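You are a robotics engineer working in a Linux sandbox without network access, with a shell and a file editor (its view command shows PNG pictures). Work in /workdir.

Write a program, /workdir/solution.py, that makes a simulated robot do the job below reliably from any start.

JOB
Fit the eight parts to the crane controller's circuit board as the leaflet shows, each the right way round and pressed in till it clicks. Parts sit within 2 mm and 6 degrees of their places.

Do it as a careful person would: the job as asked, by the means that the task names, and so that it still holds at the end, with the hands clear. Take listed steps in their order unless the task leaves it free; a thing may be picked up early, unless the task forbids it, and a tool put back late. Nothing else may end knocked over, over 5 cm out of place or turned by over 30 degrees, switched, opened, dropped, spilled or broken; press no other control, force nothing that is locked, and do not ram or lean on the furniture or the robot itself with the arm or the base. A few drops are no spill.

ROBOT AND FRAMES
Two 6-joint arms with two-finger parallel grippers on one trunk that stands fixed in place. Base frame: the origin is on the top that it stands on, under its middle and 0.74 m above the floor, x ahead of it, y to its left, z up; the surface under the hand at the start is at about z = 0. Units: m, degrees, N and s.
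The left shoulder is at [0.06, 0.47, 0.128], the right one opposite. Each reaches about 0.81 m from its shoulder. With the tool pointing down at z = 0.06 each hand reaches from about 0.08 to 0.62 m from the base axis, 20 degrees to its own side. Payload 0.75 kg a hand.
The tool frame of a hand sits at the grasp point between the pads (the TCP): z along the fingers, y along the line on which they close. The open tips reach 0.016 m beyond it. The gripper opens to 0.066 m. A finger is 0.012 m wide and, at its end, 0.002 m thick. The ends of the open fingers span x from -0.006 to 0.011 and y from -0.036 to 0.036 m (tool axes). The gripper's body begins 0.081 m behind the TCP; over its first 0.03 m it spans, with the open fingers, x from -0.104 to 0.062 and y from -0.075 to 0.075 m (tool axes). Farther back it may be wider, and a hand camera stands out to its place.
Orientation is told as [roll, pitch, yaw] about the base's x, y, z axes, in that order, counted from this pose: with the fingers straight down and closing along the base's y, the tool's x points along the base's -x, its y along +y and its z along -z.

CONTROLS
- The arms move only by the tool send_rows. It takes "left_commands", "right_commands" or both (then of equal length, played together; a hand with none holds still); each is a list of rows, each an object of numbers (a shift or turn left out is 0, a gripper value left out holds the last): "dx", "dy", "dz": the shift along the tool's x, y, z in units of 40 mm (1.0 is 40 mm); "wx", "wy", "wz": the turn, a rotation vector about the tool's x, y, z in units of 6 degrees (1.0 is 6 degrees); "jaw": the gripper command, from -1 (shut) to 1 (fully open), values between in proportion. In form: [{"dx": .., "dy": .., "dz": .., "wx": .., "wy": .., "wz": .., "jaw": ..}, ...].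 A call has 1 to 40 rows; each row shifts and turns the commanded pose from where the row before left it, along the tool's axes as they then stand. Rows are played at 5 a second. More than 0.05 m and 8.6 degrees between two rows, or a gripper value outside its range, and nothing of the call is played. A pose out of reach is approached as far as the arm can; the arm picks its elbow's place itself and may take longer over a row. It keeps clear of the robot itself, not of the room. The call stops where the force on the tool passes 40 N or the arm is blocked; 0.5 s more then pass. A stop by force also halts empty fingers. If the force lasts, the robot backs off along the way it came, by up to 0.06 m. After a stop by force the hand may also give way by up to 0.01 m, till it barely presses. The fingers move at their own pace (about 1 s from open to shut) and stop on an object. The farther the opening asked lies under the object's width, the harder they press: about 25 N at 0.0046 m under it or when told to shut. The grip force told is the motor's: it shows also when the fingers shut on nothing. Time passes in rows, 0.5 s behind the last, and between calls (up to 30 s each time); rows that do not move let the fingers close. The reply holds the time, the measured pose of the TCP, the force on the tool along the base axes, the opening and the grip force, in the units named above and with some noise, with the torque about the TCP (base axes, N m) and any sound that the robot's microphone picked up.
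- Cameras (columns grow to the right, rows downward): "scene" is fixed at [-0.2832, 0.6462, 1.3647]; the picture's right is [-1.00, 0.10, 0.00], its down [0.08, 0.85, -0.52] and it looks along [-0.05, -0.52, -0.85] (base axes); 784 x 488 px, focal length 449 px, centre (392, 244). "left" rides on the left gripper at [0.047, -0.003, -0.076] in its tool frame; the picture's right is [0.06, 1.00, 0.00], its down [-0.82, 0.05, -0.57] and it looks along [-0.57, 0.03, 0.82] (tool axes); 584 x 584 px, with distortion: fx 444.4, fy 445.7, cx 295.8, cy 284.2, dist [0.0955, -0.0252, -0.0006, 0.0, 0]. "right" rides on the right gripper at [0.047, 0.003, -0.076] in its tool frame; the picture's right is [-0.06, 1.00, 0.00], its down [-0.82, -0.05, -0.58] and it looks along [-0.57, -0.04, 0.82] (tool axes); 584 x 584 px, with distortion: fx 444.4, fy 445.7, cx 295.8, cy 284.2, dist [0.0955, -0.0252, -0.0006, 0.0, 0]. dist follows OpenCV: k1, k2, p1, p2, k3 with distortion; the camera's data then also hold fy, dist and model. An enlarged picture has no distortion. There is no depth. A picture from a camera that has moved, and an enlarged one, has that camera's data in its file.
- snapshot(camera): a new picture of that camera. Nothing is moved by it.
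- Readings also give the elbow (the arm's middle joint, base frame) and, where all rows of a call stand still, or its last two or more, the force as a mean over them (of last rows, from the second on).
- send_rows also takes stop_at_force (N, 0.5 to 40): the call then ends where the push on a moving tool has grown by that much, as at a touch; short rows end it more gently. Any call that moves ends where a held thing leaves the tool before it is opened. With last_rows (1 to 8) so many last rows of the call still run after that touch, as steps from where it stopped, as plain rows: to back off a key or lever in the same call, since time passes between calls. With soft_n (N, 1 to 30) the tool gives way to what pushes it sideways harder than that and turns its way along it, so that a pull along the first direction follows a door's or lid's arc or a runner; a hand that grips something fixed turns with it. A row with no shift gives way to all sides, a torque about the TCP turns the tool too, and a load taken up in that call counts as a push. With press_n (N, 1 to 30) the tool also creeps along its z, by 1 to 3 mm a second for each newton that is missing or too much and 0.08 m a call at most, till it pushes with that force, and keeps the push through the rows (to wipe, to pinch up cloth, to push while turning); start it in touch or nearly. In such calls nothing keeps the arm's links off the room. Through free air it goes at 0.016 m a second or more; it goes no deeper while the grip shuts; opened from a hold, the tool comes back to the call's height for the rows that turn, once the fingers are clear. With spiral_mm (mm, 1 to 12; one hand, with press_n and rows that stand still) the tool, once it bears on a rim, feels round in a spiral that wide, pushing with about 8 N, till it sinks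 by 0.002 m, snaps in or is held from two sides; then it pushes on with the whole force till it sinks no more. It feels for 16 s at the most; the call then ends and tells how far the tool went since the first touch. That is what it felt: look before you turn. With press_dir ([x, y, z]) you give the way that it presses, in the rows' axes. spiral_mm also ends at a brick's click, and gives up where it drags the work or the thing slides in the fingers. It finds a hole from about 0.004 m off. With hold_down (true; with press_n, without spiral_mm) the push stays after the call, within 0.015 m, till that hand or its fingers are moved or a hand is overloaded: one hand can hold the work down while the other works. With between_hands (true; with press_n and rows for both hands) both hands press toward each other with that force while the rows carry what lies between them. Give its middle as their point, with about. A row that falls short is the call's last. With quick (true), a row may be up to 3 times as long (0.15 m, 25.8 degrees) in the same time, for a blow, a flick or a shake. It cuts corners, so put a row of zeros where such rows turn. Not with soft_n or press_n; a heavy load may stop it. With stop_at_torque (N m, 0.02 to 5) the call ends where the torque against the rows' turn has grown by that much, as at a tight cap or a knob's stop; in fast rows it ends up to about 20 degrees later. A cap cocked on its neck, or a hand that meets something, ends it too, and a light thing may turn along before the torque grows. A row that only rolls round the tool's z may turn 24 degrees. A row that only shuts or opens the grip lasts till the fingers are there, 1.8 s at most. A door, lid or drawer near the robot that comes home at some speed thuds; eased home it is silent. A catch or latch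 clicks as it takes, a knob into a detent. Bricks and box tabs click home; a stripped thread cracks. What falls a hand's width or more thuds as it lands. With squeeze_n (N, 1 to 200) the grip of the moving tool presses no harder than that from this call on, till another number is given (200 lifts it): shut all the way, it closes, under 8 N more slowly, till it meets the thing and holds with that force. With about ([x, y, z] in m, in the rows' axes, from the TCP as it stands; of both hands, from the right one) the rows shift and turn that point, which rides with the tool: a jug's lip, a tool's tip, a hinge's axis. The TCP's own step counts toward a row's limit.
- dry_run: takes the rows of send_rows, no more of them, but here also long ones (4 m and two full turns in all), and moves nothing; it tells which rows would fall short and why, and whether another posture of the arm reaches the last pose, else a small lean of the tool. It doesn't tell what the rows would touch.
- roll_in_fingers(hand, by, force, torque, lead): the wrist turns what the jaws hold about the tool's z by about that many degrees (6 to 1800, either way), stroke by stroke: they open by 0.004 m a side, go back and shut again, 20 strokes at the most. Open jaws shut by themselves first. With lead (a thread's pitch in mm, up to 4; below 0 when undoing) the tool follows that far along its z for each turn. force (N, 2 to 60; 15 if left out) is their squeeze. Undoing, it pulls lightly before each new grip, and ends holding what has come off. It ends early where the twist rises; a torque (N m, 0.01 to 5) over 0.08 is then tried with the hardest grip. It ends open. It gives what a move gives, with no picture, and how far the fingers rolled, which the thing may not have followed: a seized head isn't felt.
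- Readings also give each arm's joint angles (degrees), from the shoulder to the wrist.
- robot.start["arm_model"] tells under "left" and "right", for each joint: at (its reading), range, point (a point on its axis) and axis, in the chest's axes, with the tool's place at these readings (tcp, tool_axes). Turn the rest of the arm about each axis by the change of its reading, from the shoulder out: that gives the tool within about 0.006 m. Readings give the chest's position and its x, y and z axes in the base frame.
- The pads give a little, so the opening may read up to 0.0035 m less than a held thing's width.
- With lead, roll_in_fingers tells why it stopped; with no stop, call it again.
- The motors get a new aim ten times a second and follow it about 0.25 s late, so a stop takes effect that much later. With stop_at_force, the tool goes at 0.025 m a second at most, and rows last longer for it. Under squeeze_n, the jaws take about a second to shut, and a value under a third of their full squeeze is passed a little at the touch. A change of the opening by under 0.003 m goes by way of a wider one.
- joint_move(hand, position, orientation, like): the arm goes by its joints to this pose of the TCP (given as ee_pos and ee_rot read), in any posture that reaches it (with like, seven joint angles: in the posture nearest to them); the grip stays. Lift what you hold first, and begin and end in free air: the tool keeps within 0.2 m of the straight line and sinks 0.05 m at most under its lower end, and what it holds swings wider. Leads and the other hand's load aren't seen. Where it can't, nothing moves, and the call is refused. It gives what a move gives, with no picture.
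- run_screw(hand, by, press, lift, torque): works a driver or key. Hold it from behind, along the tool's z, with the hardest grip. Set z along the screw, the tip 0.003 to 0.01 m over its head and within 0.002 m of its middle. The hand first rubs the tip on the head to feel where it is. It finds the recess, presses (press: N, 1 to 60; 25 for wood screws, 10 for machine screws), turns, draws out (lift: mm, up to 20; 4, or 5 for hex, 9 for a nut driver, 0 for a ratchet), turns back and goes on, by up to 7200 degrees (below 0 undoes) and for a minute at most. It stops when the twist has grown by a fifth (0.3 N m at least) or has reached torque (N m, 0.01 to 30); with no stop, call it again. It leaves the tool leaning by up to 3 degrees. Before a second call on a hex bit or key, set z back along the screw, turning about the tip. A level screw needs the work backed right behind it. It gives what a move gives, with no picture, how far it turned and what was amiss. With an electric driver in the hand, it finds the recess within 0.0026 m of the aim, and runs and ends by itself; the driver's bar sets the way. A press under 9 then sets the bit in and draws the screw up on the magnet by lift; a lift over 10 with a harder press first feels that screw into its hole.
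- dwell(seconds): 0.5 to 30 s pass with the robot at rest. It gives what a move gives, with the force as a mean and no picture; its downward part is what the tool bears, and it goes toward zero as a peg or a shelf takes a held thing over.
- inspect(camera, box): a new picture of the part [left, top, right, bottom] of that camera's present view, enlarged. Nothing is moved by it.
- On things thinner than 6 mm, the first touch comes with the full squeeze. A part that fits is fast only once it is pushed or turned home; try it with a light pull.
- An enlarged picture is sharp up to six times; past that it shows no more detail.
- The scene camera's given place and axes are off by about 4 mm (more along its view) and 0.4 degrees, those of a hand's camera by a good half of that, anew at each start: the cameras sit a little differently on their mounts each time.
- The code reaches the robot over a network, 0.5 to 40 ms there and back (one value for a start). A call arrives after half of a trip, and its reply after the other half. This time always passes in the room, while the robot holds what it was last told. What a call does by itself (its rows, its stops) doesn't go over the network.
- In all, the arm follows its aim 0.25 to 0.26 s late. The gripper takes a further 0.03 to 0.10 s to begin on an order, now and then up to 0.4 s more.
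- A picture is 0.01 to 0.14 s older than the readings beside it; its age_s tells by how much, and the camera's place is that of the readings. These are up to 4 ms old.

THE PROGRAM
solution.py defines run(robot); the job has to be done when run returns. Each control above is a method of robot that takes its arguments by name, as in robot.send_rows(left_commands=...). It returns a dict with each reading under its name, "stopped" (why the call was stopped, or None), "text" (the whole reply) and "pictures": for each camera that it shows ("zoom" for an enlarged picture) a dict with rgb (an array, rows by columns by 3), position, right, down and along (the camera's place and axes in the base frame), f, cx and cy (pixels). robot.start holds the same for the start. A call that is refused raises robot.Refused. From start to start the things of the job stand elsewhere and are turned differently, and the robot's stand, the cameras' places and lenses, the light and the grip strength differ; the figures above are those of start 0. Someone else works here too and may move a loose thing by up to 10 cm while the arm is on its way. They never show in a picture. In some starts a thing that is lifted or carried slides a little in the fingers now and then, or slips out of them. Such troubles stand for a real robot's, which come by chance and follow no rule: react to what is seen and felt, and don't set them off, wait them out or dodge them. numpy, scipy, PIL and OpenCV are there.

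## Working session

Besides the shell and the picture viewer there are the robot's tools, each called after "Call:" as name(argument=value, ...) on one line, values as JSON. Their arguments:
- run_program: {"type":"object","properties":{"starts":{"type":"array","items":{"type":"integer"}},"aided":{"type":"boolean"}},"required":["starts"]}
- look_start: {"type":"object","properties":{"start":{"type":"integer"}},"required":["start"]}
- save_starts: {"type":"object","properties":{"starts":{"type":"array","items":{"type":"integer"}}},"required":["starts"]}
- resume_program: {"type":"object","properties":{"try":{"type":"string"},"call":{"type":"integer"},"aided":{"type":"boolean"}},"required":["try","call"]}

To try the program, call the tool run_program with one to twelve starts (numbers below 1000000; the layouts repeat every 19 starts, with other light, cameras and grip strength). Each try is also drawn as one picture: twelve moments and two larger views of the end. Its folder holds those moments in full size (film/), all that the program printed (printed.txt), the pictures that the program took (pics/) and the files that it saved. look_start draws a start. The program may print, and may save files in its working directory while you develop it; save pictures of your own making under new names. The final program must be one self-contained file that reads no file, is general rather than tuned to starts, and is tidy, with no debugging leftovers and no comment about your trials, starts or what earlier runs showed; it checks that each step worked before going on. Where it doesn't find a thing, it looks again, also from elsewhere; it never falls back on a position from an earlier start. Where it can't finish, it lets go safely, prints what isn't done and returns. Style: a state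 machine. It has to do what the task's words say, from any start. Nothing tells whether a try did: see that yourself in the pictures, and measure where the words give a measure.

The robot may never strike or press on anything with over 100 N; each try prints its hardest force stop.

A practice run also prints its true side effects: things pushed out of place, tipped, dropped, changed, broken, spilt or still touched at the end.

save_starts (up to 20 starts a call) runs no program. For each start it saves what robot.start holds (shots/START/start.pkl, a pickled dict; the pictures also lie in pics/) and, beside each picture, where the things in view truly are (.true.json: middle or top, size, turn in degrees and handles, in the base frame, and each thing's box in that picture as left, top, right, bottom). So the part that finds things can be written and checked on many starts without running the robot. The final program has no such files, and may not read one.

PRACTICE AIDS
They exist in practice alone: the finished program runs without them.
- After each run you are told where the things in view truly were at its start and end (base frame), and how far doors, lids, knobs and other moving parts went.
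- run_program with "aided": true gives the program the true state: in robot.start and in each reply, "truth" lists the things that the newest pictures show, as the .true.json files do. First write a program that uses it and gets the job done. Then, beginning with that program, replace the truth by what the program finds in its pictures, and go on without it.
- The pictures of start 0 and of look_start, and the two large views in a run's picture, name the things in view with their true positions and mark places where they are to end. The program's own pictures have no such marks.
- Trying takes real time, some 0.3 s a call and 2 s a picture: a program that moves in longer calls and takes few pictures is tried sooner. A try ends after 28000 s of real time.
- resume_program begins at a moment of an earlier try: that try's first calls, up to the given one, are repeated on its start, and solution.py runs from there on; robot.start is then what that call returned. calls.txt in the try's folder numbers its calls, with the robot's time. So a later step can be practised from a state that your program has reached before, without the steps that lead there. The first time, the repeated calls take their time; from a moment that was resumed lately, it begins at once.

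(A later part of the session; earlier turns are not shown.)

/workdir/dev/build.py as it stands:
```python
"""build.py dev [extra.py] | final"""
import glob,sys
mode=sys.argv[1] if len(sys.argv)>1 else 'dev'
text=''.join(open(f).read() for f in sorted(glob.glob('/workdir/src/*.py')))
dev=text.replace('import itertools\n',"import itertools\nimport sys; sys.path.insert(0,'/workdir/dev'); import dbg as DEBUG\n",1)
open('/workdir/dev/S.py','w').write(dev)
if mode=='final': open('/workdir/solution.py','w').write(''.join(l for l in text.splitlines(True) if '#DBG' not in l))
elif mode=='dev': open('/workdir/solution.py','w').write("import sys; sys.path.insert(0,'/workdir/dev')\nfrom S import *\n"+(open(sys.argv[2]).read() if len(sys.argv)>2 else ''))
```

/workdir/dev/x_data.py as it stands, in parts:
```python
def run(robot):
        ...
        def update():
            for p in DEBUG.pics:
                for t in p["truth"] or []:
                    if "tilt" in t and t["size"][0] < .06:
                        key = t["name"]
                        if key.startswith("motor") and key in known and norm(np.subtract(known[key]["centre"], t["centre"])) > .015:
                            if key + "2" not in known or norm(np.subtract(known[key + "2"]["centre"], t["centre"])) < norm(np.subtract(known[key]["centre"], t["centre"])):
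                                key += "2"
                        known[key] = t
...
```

Call:
run_program(starts=[19,20,21,22,23,24,25,26,27,28], aided=true)

```text
start 19: the program ran to its end; ended at 174 s after 94 calls; force stops 0; side effects: none; picture: runs/013_start19/film.png
truly, at the start (base frame, m): processor module middle [0.288, 0.1, 0.022], turned -180.0 degrees; display module middle [0.395, -0.012, 0.024], turned -148.0 degrees; motor driver middle [0.201, 0.185, 0.026], turned -158.0 degrees; motor driver middle [0.391, 0.252, 0.012], turned -38.0 degrees; relay middle [0.139, -0.167, 0.009], turned 41.0 degrees; terminal plug middle [0.397, -0.217, 0.025], turned -90.0 degrees; cartridge fuse middle [0.337, -0.178, 0.025], turned -172.0 degrees; speed knob middle [0.464, -0.07, 0.008], turned -21.0 degrees; controller circuit board middle [0.288, -0.035, 0.028], turned -90.0 degrees; circuit kit board middle [0.3, -0.035, 0.009], turned -90.0 degrees; circuit leaflet middle [0.571, -0.05, 0.133], turned -92.0 degrees; teal club t-shirt middle [0.401, 0.381, 0.038], its own corners (two of the hem, then the upper outer ends) [[0.319, 0.394, 0.002], [0.411, 0.408, 0.002], [0.42, 0.281, 0.001], [0.345, 0.457, 0.002]], the middle of its top edge [0.491, 0.322, 0.001], 16% lying open; teal club t-shirt middle [0.404, -0.507, 0.035], its own corners (two of the hem, then the upper outer ends) [[0.43, -0.55, 0.001], [0.393, -0.51, 0.001], [0.429, -0.397, 0.001], [0.438, -0.477, 0.001]], the middle of its top edge [0.423, -0.483, 0.066], 16% lying open
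truly, at the end (base frame, m): processor module middle [0.288, 0.1, 0.022], turned -180.0 degrees; display module middle [0.395, -0.012, 0.024], turned -148.0 degrees; motor driver middle [0.201, 0.185, 0.026], turned -158.0 degrees; motor driver middle [0.391, 0.252, 0.012], turned -38.0 degrees; relay middle [0.139, -0.167, 0.009], turned 41.0 degrees; terminal plug middle [0.397, -0.217, 0.025], turned -90.0 degrees; cartridge fuse middle [0.337, -0.178, 0.025], turned -172.0 degrees; speed knob middle [0.464, -0.07, 0.008], turned -21.0 degrees; teal club t-shirt middle [0.401, 0.381, 0.038], its own corners (two of the hem, then the upper outer ends) [[0.319, 0.394, 0.002], [0.411, 0.408, 0.002], [0.42, 0.281, 0.001], [0.345, 0.457, 0.002]], the middle of its top edge [0.491, 0.322, 0.001], 16% lying open; circuit kit board middle [0.3, -0.035, 0.009], turned -90.0 degrees; controller circuit board middle [0.288, -0.035, 0.028], turned -90.0 degrees; teal club t-shirt middle [0.404, -0.507, 0.035], its own corners (two of the hem, then the upper outer ends) [[0.43, -0.55, 0.001], [0.393, -0.51, 0.001], [0.429, -0.397, 0.001], [0.438, -0.477, 0.001]], the middle of its top edge [0.423, -0.483, 0.066], 16% lying open; circuit leaflet middle [0.571, -0.05, 0.133], turned -92.0 degrees; folded club t-shirt middle [0.09, -0.713, 0.031], turned -89.0 degrees; folded club t-shirt middle [0.098, -0.708, 0.01], turned -91.0 degrees

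start 20: the program ran to its end; ended at 176 s after 94 calls; force stops 0; side effects: none; picture: runs/013_start20/film.png
truly, at the start (base frame, m): processor module middle [0.36, 0.0, 0.008], turned -68.0 degrees; display module middle [0.034, 0.169, 0.01], turned 38.0 degrees; relay middle [0.301, -0.215, 0.027], turned 177.0 degrees; terminal plug middle [0.264, -0.197, 0.025], turned 52.0 degrees; speed knob middle [0.337, -0.077, 0.01], turned -85.0 degrees; controller circuit board middle [0.188, -0.035, 0.028], turned -90.0 degrees; circuit kit board middle [0.2, -0.035, 0.009], turned -90.0 degrees; circuit leaflet middle [0.479, -0.036, 0.133], turned -91.0 degrees; teal club t-shirt middle [0.301, 0.381, 0.038], its own corners (two of the hem, then the upper outer ends) [[0.219, 0.394, 0.002], [0.311, 0.408, 0.002], [0.32, 0.281, 0.001], [0.245, 0.457, 0.002]], the middle of its top edge [0.391, 0.322, 0.001], 16% lying open
truly, at the end (base frame, m): processor module middle [0.36, 0.0, 0.008], turned -68.0 degrees; display module middle [0.028, 0.221, 0.01], turned 37.0 degrees; motor driver middle [0.154, 0.241, 0.012], turned -169.0 degrees; relay middle [0.301, -0.215, 0.027], turned 177.0 degrees; terminal plug middle [0.264, -0.197, 0.025], turned 52.0 degrees; cartridge fuse middle [0.145, 0.114, 0.025], turned -106.0 degrees; teal club t-shirt middle [0.301, 0.381, 0.038], its own corners (two of the hem, then the upper outer ends) [[0.219, 0.394, 0.002], [0.311, 0.408, 0.002], [0.32, 0.281, 0.001], [0.245, 0.457, 0.002]], the middle of its top edge [0.391, 0.322, 0.001], 16% lying open; teal club t-shirt middle [0.304, -0.506, 0.035], its own corners (two of the hem, then the upper outer ends) [[0.331, -0.55, 0.001],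 [0.293, -0.51, 0.001], [0.329, -0.396, 0.001], [0.338, -0.477, 0.001]], the middle of its top edge [0.323, -0.483, 0.066], 16% lying open; controller circuit board middle [0.188, -0.035, 0.028], turned -90.0 degrees; circuit kit board middle [0.2, -0.035, 0.009], turned -90.0 degrees; circuit leaflet middle [0.479, -0.036, 0.133], turned -91.0 degrees; folded club t-shirt middle [-0.01, -0.713, 0.031], turned -89.0 degrees; folded club t-shirt middle [-0.001, -0.708, 0.01], turned -91.0 degrees

start 21: the program ran to its end; ended at 167 s after 94 calls; force stops 0; side effects: none; picture: runs/013_start21/film.png
truly, at the start (base frame, m): processor module middle [0.154, 0.052, 0.022], turned 14.0 degrees; display module middle [0.089, 0.147, 0.01], turned -61.0 degrees; motor driver middle [0.195, 0.198, 0.012], turned -4.0 degrees; motor driver middle [0.245, 0.152, 0.026], turned 153.0 degrees; relay middle [0.31, -0.224, 0.027], turned 121.0 degrees; terminal plug middle [0.33, -0.308, 0.025], turned -136.0 degrees; cartridge fuse middle [0.354, -0.007, 0.025], turned -50.0 degrees; controller circuit board middle [0.238, -0.085, 0.028], turned -90.0 degrees; circuit kit board middle [0.25, -0.085, 0.009], turned -90.0 degrees; teal club t-shirt middle [0.351, 0.331, 0.038], its own corners (two of the hem, then the upper outer ends) [[0.269, 0.344, 0.002], [0.361, 0.358, 0.002], [0.37, 0.231, 0.001], [0.295, 0.407, 0.002]], the middle of its top edge [0.441, 0.272, 0.001], 16% lying open; circuit leaflet middle [0.524, -0.037, 0.133], turned -89.0 degrees
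truly, at the end (base frame, m): processor module middle [0.154, 0.052, 0.022], turned 14.0 degrees; display module middle [0.089, 0.147, 0.01], turned -61.0 degrees; motor driver middle [0.195, 0.198, 0.012], turned -4.0 degrees; motor driver middle [0.245, 0.152, 0.026], turned 153.0 degrees; relay middle [0.31, -0.224, 0.027], turned 121.0 degrees; terminal plug middle [0.33, -0.308, 0.025], turned -136.0 degrees; cartridge fuse middle [0.354, -0.007, 0.025], turned -50.0 degrees; speed knob middle [0.103, -0.23, 0.008], turned 166.0 degrees; teal club t-shirt middle [0.351, 0.331, 0.038], its own corners (two of the hem, then the upper outer ends) [[0.269, 0.344, 0.002], [0.361, 0.358, 0.002], [0.37, 0.231, 0.001], [0.295, 0.407, 0.002]], the middle of its top edge [0.441, 0.272, 0.001], 16% lying open; controller circuit board middle [0.238, -0.085, 0.028], turned -90.0 degrees; circuit kit board middle [0.25, -0.085, 0.009], turned -90.0 degrees; teal club t-shirt middle [0.354, -0.556, 0.035], its own corners (two of the hem, then the upper outer ends) [[0.381, -0.6, 0.001], [0.343, -0.56, 0.001], [0.379, -0.446, 0.001], [0.388, -0.527, 0.001]], the middle of its top edge [0.373, -0.533, 0.066], 16% lying open; circuit leaflet middle [0.524, -0.037, 0.133], turned -89.0 degrees; folded club t-shirt middle [0.04, -0.763, 0.031], turned -89.0 degrees

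start 22: the program ran to its end; ended at 170 s after 94 calls; force stops 0; side effects: none; picture: runs/013_start22/film.png
truly, at the start (base frame, m): processor module middle [0.406, 0.067, 0.022], turned -21.0 degrees; display module middle [0.415, 0.234, 0.011], turned 117.0 degrees; motor driver middle [0.4, 0.018, 0.026], turned -177.0 degrees; motor driver middle [0.467, -0.122, 0.011], turned 67.0 degrees; relay middle [0.359, -0.221, 0.027], turned 156.0 degrees; terminal plug middle [0.253, -0.347, 0.011], turned -109.0 degrees; cartridge fuse middle [0.165, -0.218, 0.011], turned 87.0 degrees; controller circuit board middle [0.288, -0.035, 0.028], turned -90.0 degrees; circuit kit board middle [0.3, -0.035, 0.009], turned -90.0 degrees; circuit leaflet middle [0.576, -0.045, 0.133], turned -90.0 degrees; teal club t-shirt middle [0.401, 0.381, 0.038], its own corners (two of the hem, then the upper outer ends) [[0.319, 0.394, 0.002], [0.411, 0.408, 0.002], [0.42, 0.281, 0.001], [0.345, 0.457, 0.002]], the middle of its top edge [0.491, 0.322, 0.001], 16% lying open; teal club t-shirt middle [0.404, -0.506, 0.035], its own corners (two of the hem, then the upper outer ends) [[0.431, -0.55, 0.001], [0.393, -0.51, 0.001], [0.429, -0.396, 0.001], [0.438, -0.477, 0.001]], the middle of its top edge [0.423, -0.483, 0.066], 16% lying open
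truly, at the end (base frame, m): processor module middle [0.406, 0.067, 0.022], turned -21.0 degrees; display module middle [0.415, 0.234, 0.011], turned 117.0 degrees; motor driver middle [0.4, 0.018, 0.026], turned -177.0 degrees; motor driver middle [0.467, -0.122, 0.011], turned 67.0 degrees; terminal plug middle [0.253, -0.347, 0.011], turned -109.0 degrees; cartridge fuse middle [0.165, -0.218, 0.011], turned 87.0 degrees; speed knob middle [0.194, -0.334, 0.008], turned 61.0 degrees; teal club t-shirt middle [0.401, 0.381, 0.038], its own corners (two of the hem, then the upper outer ends) [[0.319, 0.394, 0.002], [0.411, 0.408, 0.002], [0.42, 0.281, 0.001], [0.345, 0.457, 0.002]], the middle of its top edge [0.491, 0.322, 0.001], 16% lying open; circuit kit board middle [0.3, -0.035, 0.009], turned -90.0 degrees; controller circuit board middle [0.288, -0.035, 0.028], turned -90.0 degrees; circuit leaflet middle [0.576, -0.045, 0.133], turned -90.0 degrees; teal club t-shirt middle [0.404, -0.506, 0.035], its own corners (two of the hem, then the upper outer ends) [[0.431, -0.55, 0.001], [0.393, -0.51, 0.001], [0.429, -0.396, 0.001], [0.438, -0.477, 0.001]], the middle of its top edge [0.423, -0.483, 0.066], 16% lying open; folded club t-shirt middle [0.09, -0.713, 0.031], turned -89.0 degrees; folded club t-shirt middle [0.099, -0.708, 0.01], turned -91.0 degrees

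start 23: the program ran to its end; ended at 186 s after 94 calls; force stops 0; side effects: none; picture: runs/013_start23/film.png
truly, at the start (base frame, m): processor module middle [0.327, 0.238, 0.008], turned -178.0 degrees; display module middle [0.091, 0.001, 0.024], turned 70.0 degrees; motor driver middle [0.296, 0.048, 0.026], turned 55.0 degrees; motor driver middle [0.082, -0.117, 0.026], turned -39.0 degrees; relay middle [0.097, -0.314, 0.014], turned -148.0 degrees; terminal plug middle [0.162, -0.28, 0.025], turned 178.0 degrees; speed knob middle [0.026, -0.16, 0.008], turned -42.0 degrees; controller circuit board middle [0.188, -0.035, 0.028], turned -90.0 degrees; circuit leaflet middle [0.474, -0.035, 0.133], turned -90.0 degrees; circuit kit board middle [0.2, -0.035, 0.009], turned -90.0 degrees; teal club t-shirt middle [0.304, -0.506, 0.035], its own corners (two of the hem, then the upper outer ends) [[0.331, -0.55, 0.001], [0.293, -0.51, 0.001], [0.329, -0.396, 0.001], [0.338, -0.477, 0.001]], the middle of its top edge [0.323, -0.483, 0.066], 16% lying open; teal club t-shirt middle [0.301, 0.381, 0.038], its own corners (two of the hem, then the upper outer ends) [[0.219, 0.394, 0.002], [0.311, 0.408, 0.002], [0.32, 0.281, 0.001], [0.245, 0.457, 0.002]], the middle of its top edge [0.391, 0.322, 0.001], 16% lying open
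truly, at the end (base frame, m): processor module middle [0.327, 0.238, 0.008], turned -178.0 degrees; display module middle [0.091, 0.001, 0.024], turned 70.0 degrees; motor driver middle [0.296, 0.048, 0.026], turned 55.0 degrees; motor driver middle [0.082, -0.117, 0.026], turned -39.0 degrees; relay middle [0.097, -0.314, 0.014], turned -148.0 degrees; terminal plug middle [0.209, -0.256, 0.025], turned 174.0 degrees; cartridge fuse middle [0.222, -0.321, 0.011], turned -27.0 degrees; speed knob middle [0.026, -0.16, 0.008], turned -42.0 degrees; teal club t-shirt middle [0.301, 0.381, 0.038], its own corners (two of the hem, then the upper outer ends) [[0.219, 0.394, 0.002], [0.311, 0.408, 0.002], [0.32, 0.281, 0.001], [0.245, 0.457, 0.002]], the middle of its top edge [0.391, 0.322, 0.001], 16% lying open; teal club t-shirt middle [0.304, -0.506, 0.035], its own corners (two of the hem, then the upper outer ends) [[0.331, -0.55, 0.001], [0.293, -0.51, 0.001], [0.329, -0.396, 0.001], [0.338, -0.477, 0.001]], the middle of its top edge [0.323, -0.483, 0.066], 16% lying open; circuit kit board middle [0.2, -0.035, 0.009], turned -90.0 degrees; controller circuit board middle [0.188, -0.035, 0.028], turned -90.0 degrees; circuit leaflet middle [0.474, -0.035, 0.133], turned -90.0 degrees; crane kit board middle [0.265, 0.325, -0.313], turned -90.0 degrees; folded club t-shirt middle [-0.01, -0.713, 0.031], turned -89.0 degrees; folded club t-shirt middle [-0.001, -0.708, 0.01], turned -91.0 degrees
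truly, parts that move: brown carton back wall turns from 90 (shut) to 0 (open) degrees: 178 at the start, 178 to 178 on the way, 178 at the end

start 24: the program ran to its end; ended at 173 s after 94 calls; force stops 0; side effects: none; picture: runs/013_start24/film.png
truly, at the start (base frame, m): processor module middle [0.3, -0.062, 0.022], turned -8.0 degrees; display module middle [0.357, 0.23, 0.01], turned 132.0 degrees; motor driver middle [0.341, 0.002, 0.012], turned -173.0 degrees; motor driver middle [0.171, 0.126, 0.026], turned -49.0 degrees; relay middle [0.282, -0.193, 0.027], turned -149.0 degrees; terminal plug middle [0.23, -0.336, 0.011], turned -27.0 degrees; cartridge fuse middle [0.296, 0.029, 0.025], turned 130.0 degrees; speed knob middle [0.311, -0.114, 0.021], turned 59.0 degrees; circuit leaflet middle [0.476, -0.073, 0.133], turned -92.0 degrees; controller circuit board middle [0.188, -0.035, 0.028], turned -90.0 degrees; circuit kit board middle [0.2, -0.035, 0.009], turned -90.0 degrees; teal club t-shirt middle [0.304, -0.507, 0.035], its own corners (two of the hem, then the upper outer ends) [[0.33, -0.55, 0.001], [0.293, -0.51, 0.001], [0.329, -0.397, 0.001], [0.338, -0.477, 0.001]], the middle of its top edge [0.323, -0.483, 0.066], 16% lying open; teal club t-shirt middle [0.301, 0.381, 0.038], its own corners (two of the hem, then the upper outer ends) [[0.219, 0.394, 0.002], [0.311, 0.408, 0.002], [0.32, 0.281, 0.001], [0.245, 0.457, 0.002]], the middle of its top edge [0.391, 0.322, 0.001], 16% lying open
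truly, at the end (base frame, m): processor module middle [0.3, -0.062, 0.022], turned -8.0 degrees; display module middle [0.357, 0.23, 0.01], turned 132.0 degrees; motor driver middle [0.341, 0.002, 0.012], turned -173.0 degrees; motor driver middle [0.171, 0.126, 0.026], turned -49.0 degrees; relay middle [0.282, -0.193, 0.027], turned -149.0 degrees; terminal plug middle [0.23, -0.336, 0.011], turned -27.0 degrees; cartridge fuse middle [0.296, 0.029, 0.025], turned 130.0 degrees; speed knob middle [0.311, -0.114, 0.021], turned 59.0 degrees; teal club t-shirt middle [0.301, 0.381, 0.038], its own corners (two of the hem, then the upper outer ends) [[0.219, 0.394, 0.002], [0.311, 0.408, 0.002], [0.32, 0.281, 0.001], [0.245, 0.457, 0.002]], the middle of its top edge [0.391, 0.322, 0.001], 16% lying open; teal club t-shirt middle [0.304, -0.507, 0.035], its own corners (two of the hem, then the upper outer ends) [[0.33, -0.55, 0.001], [0.293, -0.51, 0.001], [0.329, -0.397, 0.001], [0.338, -0.477, 0.001]], the middle of its top edge [0.323, -0.483, 0.066], 16% lying open; circuit kit board middle [0.2, -0.035, 0.009], turned -90.0 degrees; controller circuit board middle [0.188, -0.035, 0.028], turned -90.0 degrees; circuit leaflet middle [0.476, -0.073, 0.133], turned -92.0 degrees; folded club t-shirt middle [-0.01, -0.713, 0.031], turned -89.0 degrees; folded club t-shirt middle [-0.002, -0.708, 0.01], turned -91.0 degrees

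start 25: the program ran to its end; ended at 155 s after 94 calls; force stops 0; side effects: none; picture: runs/013_start25/film.png
truly, at the start (base frame, m): processor module middle [0.251, 0.184, 0.009], turned -47.0 degrees; display module middle [0.178, 0.091, 0.024], turned 31.0 degrees; motor driver middle [0.414, 0.105, 0.026], turned 33.0 degrees; relay middle [0.182, -0.363, 0.009], turned -123.0 degrees; terminal plug middle [0.263, -0.353, 0.011], turned -158.0 degrees; speed knob middle [0.195, 0.032, 0.021], turned -173.0 degrees; controller circuit board middle [0.288, -0.085, 0.028], turned -90.0 degrees; circuit leaflet middle [0.552, -0.039, 0.133], turned -90.0 degrees; circuit kit board middle [0.3, -0.085, 0.009], turned -90.0 degrees; teal club t-shirt middle [0.401, 0.331, 0.038], its own corners (two of the hem, then the upper outer ends) [[0.319, 0.344, 0.002], [0.411, 0.358, 0.002], [0.42, 0.231, 0.001], [0.345, 0.407, 0.002]], the middle of its top edge [0.491, 0.272, 0.001], 16% lying open
truly, at the end (base frame, m): processor module middle [0.251, 0.184, 0.009], turned -47.0 degrees; display module middle [0.178, 0.091, 0.024], turned 31.0 degrees; motor driver middle [0.193, -0.084, 0.026], turned 26.0 degrees; motor driver middle [0.414, 0.105, 0.026], turned 33.0 degrees; relay middle [0.182, -0.363, 0.009], turned -123.0 degrees; terminal plug middle [0.263, -0.353, 0.011], turned -158.0 degrees; cartridge fuse middle [0.271, 0.037, 0.025], turned 75.0 degrees; speed knob middle [0.195, 0.032, 0.021], turned -173.0 degrees; teal club t-shirt middle [0.401, 0.331, 0.038], its own corners (two of the hem, then the upper outer ends) [[0.319, 0.344, 0.002], [0.411, 0.358, 0.002], [0.42, 0.231, 0.001], [0.345, 0.407, 0.002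]], the middle of its top edge [0.491, 0.272, 0.001], 16% lying open; controller circuit board middle [0.288, -0.085, 0.028], turned -90.0 degrees; circuit kit board middle [0.3, -0.085, 0.009], turned -90.0 degrees; teal club t-shirt middle [0.404, -0.556, 0.035], its own corners (two of the hem, then the upper outer ends) [[0.431, -0.6, 0.001], [0.393, -0.56, 0.001], [0.429, -0.446, 0.001], [0.438, -0.527, 0.001]], the middle of its top edge [0.423, -0.533, 0.066], 16% lying open; circuit leaflet middle [0.552, -0.039, 0.133], turned -90.0 degrees; folded club t-shirt middle [0.09, -0.763, 0.031], turned -89.0 degrees; folded club t-shirt middle [0.099, -0.758, 0.01], turned -91.0 degrees

start 26: the program crashed; ended at 73 s after 43 calls; force stops 0; side effects: none; picture: runs/013_start26/film.png
truly, at the start (base frame, m): processor module middle [0.143, 0.05, 0.022], turned -21.0 degrees; terminal plug middle [0.086, -0.085, 0.025], turned 60.0 degrees; cartridge fuse middle [0.15, -0.212, 0.025], turned 95.0 degrees; speed knob middle [0.062, -0.251, 0.008], turned -28.0 degrees; teal club t-shirt middle [0.301, 0.331, 0.038], its own corners (two of the hem, then the upper outer ends) [[0.219, 0.344, 0.002], [0.311, 0.358, 0.002], [0.32, 0.231, 0.001], [0.245, 0.407, 0.002]], the middle of its top edge [0.391, 0.272, 0.001], 16% lying open; teal club t-shirt middle [0.304, -0.556, 0.035], its own corners (two of the hem, then the upper outer ends) [[0.331, -0.6, 0.001], [0.293, -0.56, 0.001], [0.329, -0.446, 0.001], [0.338, -0.527, 0.001]], the middle of its top edge [0.323, -0.533, 0.066], 16% lying open; circuit leaflet middle [0.478, -0.111, 0.133], turned -90.0 degrees; track kit board middle [0.265, 0.405, -0.18], turned -90.0 degrees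; controller circuit board middle [0.188, -0.085, 0.028], turned -90.0 degrees; circuit kit board middle [0.2, -0.085, 0.009], turned -90.0 degrees
truly, at the end (base frame, m): processor module middle [0.143, 0.05, 0.022], turned -21.0 degrees; display module middle [0.192, 0.227, 0.01], turned -37.0 degrees; relay middle [0.116, -0.353, 0.014], turned -75.0 degrees; terminal plug middle [0.086, -0.085, 0.025], turned 60.0 degrees; cartridge fuse middle [0.15, -0.212, 0.025], turned 95.0 degrees; speed knob middle [0.062, -0.251, 0.008], turned -28.0 degrees; teal club t-shirt middle [0.301, 0.331, 0.038], its own corners (two of the hem, then the upper outer ends) [[0.219, 0.344, 0.002], [0.311, 0.358, 0.002], [0.32, 0.231, 0.001], [0.245, 0.407, 0.002]], the middle of its top edge [0.391, 0.272, 0.001], 16% lying open; teal club t-shirt middle [0.304, -0.556, 0.035], its own corners (two of the hem, then the upper outer ends) [[0.331, -0.6, 0.001], [0.293, -0.56, 0.001], [0.329, -0.446, 0.001], [0.338, -0.527, 0.001]], the middle of its top edge [0.323, -0.533, 0.066], 16% lying open; controller circuit board middle [0.188, -0.085, 0.028], turned -90.0 degrees; circuit kit board middle [0.2, -0.085, 0.009], turned -90.0 degrees; track kit board middle [0.265, 0.405, -0.18], turned -90.0 degrees; folded club t-shirt middle [-0.01, -0.763, 0.031], turned -89.0 degrees; folded club t-shirt middle [-0.001, -0.758, 0.01], turned -91.0 degrees
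truly, parts that move: brown carton left bottom flap turns from 90 (shut) to 0 (open) degrees: 0 at the start, 0 to 0 on the way, 0 at the end
Traceback (most recent call last):
  File "solution.py", line 28, in run
    job.room.things = [Thing(kind_of(n), np.array(t["centre"]) * 1000) for n, t in known.items()]
                             ~~~~~~~^^^
  File "solution.py", line 27, in kind_of
    return next(k for k in KINDS if k.name[:5] == name[:5])
StopIteration

start 27: the program ran to its end; ended at 163 s after 94 calls; force stops 0; side effects: none; picture: runs/013_start27/film.png
truly, at the start (base frame, m): processor module middle [0.314, 0.128, 0.022], turned 71.0 degrees; display module middle [0.128, 0.251, 0.01], turned 65.0 degrees; motor driver middle [0.094, 0.065, 0.026], turned -151.0 degrees; motor driver middle [0.355, 0.22, 0.012], turned -92.0 degrees; relay middle [0.037, 0.116, 0.009], turned 24.0 degrees; terminal plug middle [0.306, -0.184, 0.025], turned -39.0 degrees; circuit leaflet middle [0.481, -0.056, 0.133], turned -90.0 degrees; controller circuit board middle [0.188, -0.035, 0.028], turned -90.0 degrees; circuit kit board middle [0.2, -0.035, 0.009], turned -90.0 degrees; teal club t-shirt middle [0.301, 0.381, 0.038], its own corners (two of the hem, then the upper outer ends) [[0.219, 0.394, 0.002], [0.311, 0.408, 0.002], [0.32, 0.281, 0.001], [0.245, 0.457, 0.002]], the middle of its top edge [0.391, 0.322, 0.001], 16% lying open
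truly, at the end (base frame, m): processor module middle [0.314, 0.128, 0.022], turned 71.0 degrees; display module middle [0.128, 0.251, 0.01], turned 65.0 degrees; motor driver middle [0.094, 0.065, 0.026], turned -151.0 degrees; relay middle [0.037, 0.116, 0.009], turned 24.0 degrees; terminal plug middle [0.306, -0.184, 0.025], turned -39.0 degrees; cartridge fuse middle [0.201, -0.16, 0.025], turned 69.0 degrees; teal club t-shirt middle [0.301, 0.381, 0.038], its own corners (two of the hem, then the upper outer ends) [[0.219, 0.394, 0.002], [0.311, 0.408, 0.002], [0.32, 0.281, 0.001], [0.245, 0.457, 0.002]], the middle of its top edge [0.391, 0.322, 0.001], 16% lying open; teal club t-shirt middle [0.304, -0.506, 0.035], its own corners (two of the hem, then the upper outer ends) [[0.331, -0.55, 0.001], [0.293, -0.51, 0.001], [0.329, -0.396, 0.001], [0.338, -0.477, 0.001]], the middle of its top edge [0.323, -0.483, 0.066], 16% lying open; controller circuit board middle [0.188, -0.035, 0.028], turned -90.0 degrees; circuit kit board middle [0.2, -0.035, 0.009], turned -90.0 degrees; folded club t-shirt middle [-0.01, -0.713, 0.031], turned -89.0 degrees; folded club t-shirt middle [-0.001, -0.708, 0.01], turned -91.0 degrees

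start 28: the program ran to its end; ended at 174 s after 94 calls; force stops 0; side effects: none; picture: runs/013_start28/film.png
truly, at the start (base frame, m): processor module middle [0.413, -0.017, 0.022], turned -66.0 degrees; display module middle [0.145, -0.117, 0.017], turned -165.0 degrees; motor driver middle [0.157, 0.149, 0.012], turned 130.0 degrees; motor driver middle [0.387, -0.106, 0.026], turned 128.0 degrees; relay middle [0.196, -0.164, 0.027], turned -79.0 degrees; terminal plug middle [0.187, -0.017, 0.025], turned -175.0 degrees; cartridge fuse middle [0.225, -0.304, 0.006], turned 112.0 degrees; speed knob middle [0.332, -0.3, 0.008], turned -127.0 degrees; controller circuit board middle [0.288, -0.035, 0.028], turned -90.0 degrees; circuit kit board middle [0.3, -0.035, 0.009], turned -90.0 degrees; circuit leaflet middle [0.568, -0.059, 0.133], turned -93.0 degrees; teal club t-shirt middle [0.401, 0.381, 0.038], its own corners (two of the hem, then the upper outer ends) [[0.319, 0.394, 0.002], [0.411, 0.408, 0.002], [0.42, 0.281, 0.001], [0.345, 0.457, 0.002]], the middle of its top edge [0.491, 0.322, 0.001], 16% lying open; teal club t-shirt middle [0.404, -0.506, 0.035], its own corners (two of the hem, then the upper outer ends) [[0.431, -0.55, 0.001], [0.393, -0.51, 0.001], [0.429, -0.396, 0.001], [0.438, -0.477, 0.001]], the middle of its top edge [0.423, -0.483, 0.066], 16% lying open
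truly, at the end (base frame, m): processor module middle [0.413, -0.017, 0.022], turned -66.0 degrees; display module middle [0.145, -0.117, 0.017], turned -165.0 degrees; motor driver middle [0.157, 0.149, 0.012], turned 130.0 degrees; motor driver middle [0.387, -0.106, 0.026], turned 128.0 degrees; relay middle [0.196, -0.164, 0.027], turned -79.0 degrees; terminal plug middle [0.187, -0.017, 0.025], turned -175.0 degrees; cartridge fuse middle [0.167, -0.309, 0.006], turned 112.0 degrees; speed knob middle [0.332, -0.3, 0.008], turned -127.0 degrees; controller circuit board middle [0.288, -0.035, 0.028], turned -90.0 degrees; circuit kit board middle [0.3, -0.035, 0.009], turned -90.0 degrees; teal club t-shirt middle [0.404, -0.506, 0.035], its own corners (two of the hem, then the upper outer ends) [[0.431, -0.55, 0.001], [0.393, -0.51, 0.001], [0.429, -0.396, 0.001], [0.438, -0.477, 0.001]], the middle of its top edge [0.423, -0.483, 0.066], 16% lying open; teal club t-shirt middle [0.401, 0.381, 0.038], its own corners (two of the hem, then the upper outer ends) [[0.319, 0.394, 0.002], [0.411, 0.408, 0.002], [0.42, 0.281, 0.001], [0.345, 0.457, 0.002]], the middle of its top edge [0.491, 0.322, 0.001], 16% lying open; folded club t-shirt middle [0.09, -0.713, 0.031], turned -89.0 degrees; folded club t-shirt middle [0.099, -0.708, 0.01], turned -91.0 degrees
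```

```bash
cd /workdir; sed -i 's/if "tilt" in t and t\["size"\]\[0\] < .06:/if any(k.name == t["name"] for k in KINDS):/' dev/x_data.py; python dev/build.py dev dev/x_data.py; rm -rf runs/013_start26; rm -rf runs/013*/pics runs/013*/film; du -sh runs/013* | head -3
```

```text
6.7M	runs/013_start19
6.4M	runs/013_start20
7.0M	runs/013_start21
```

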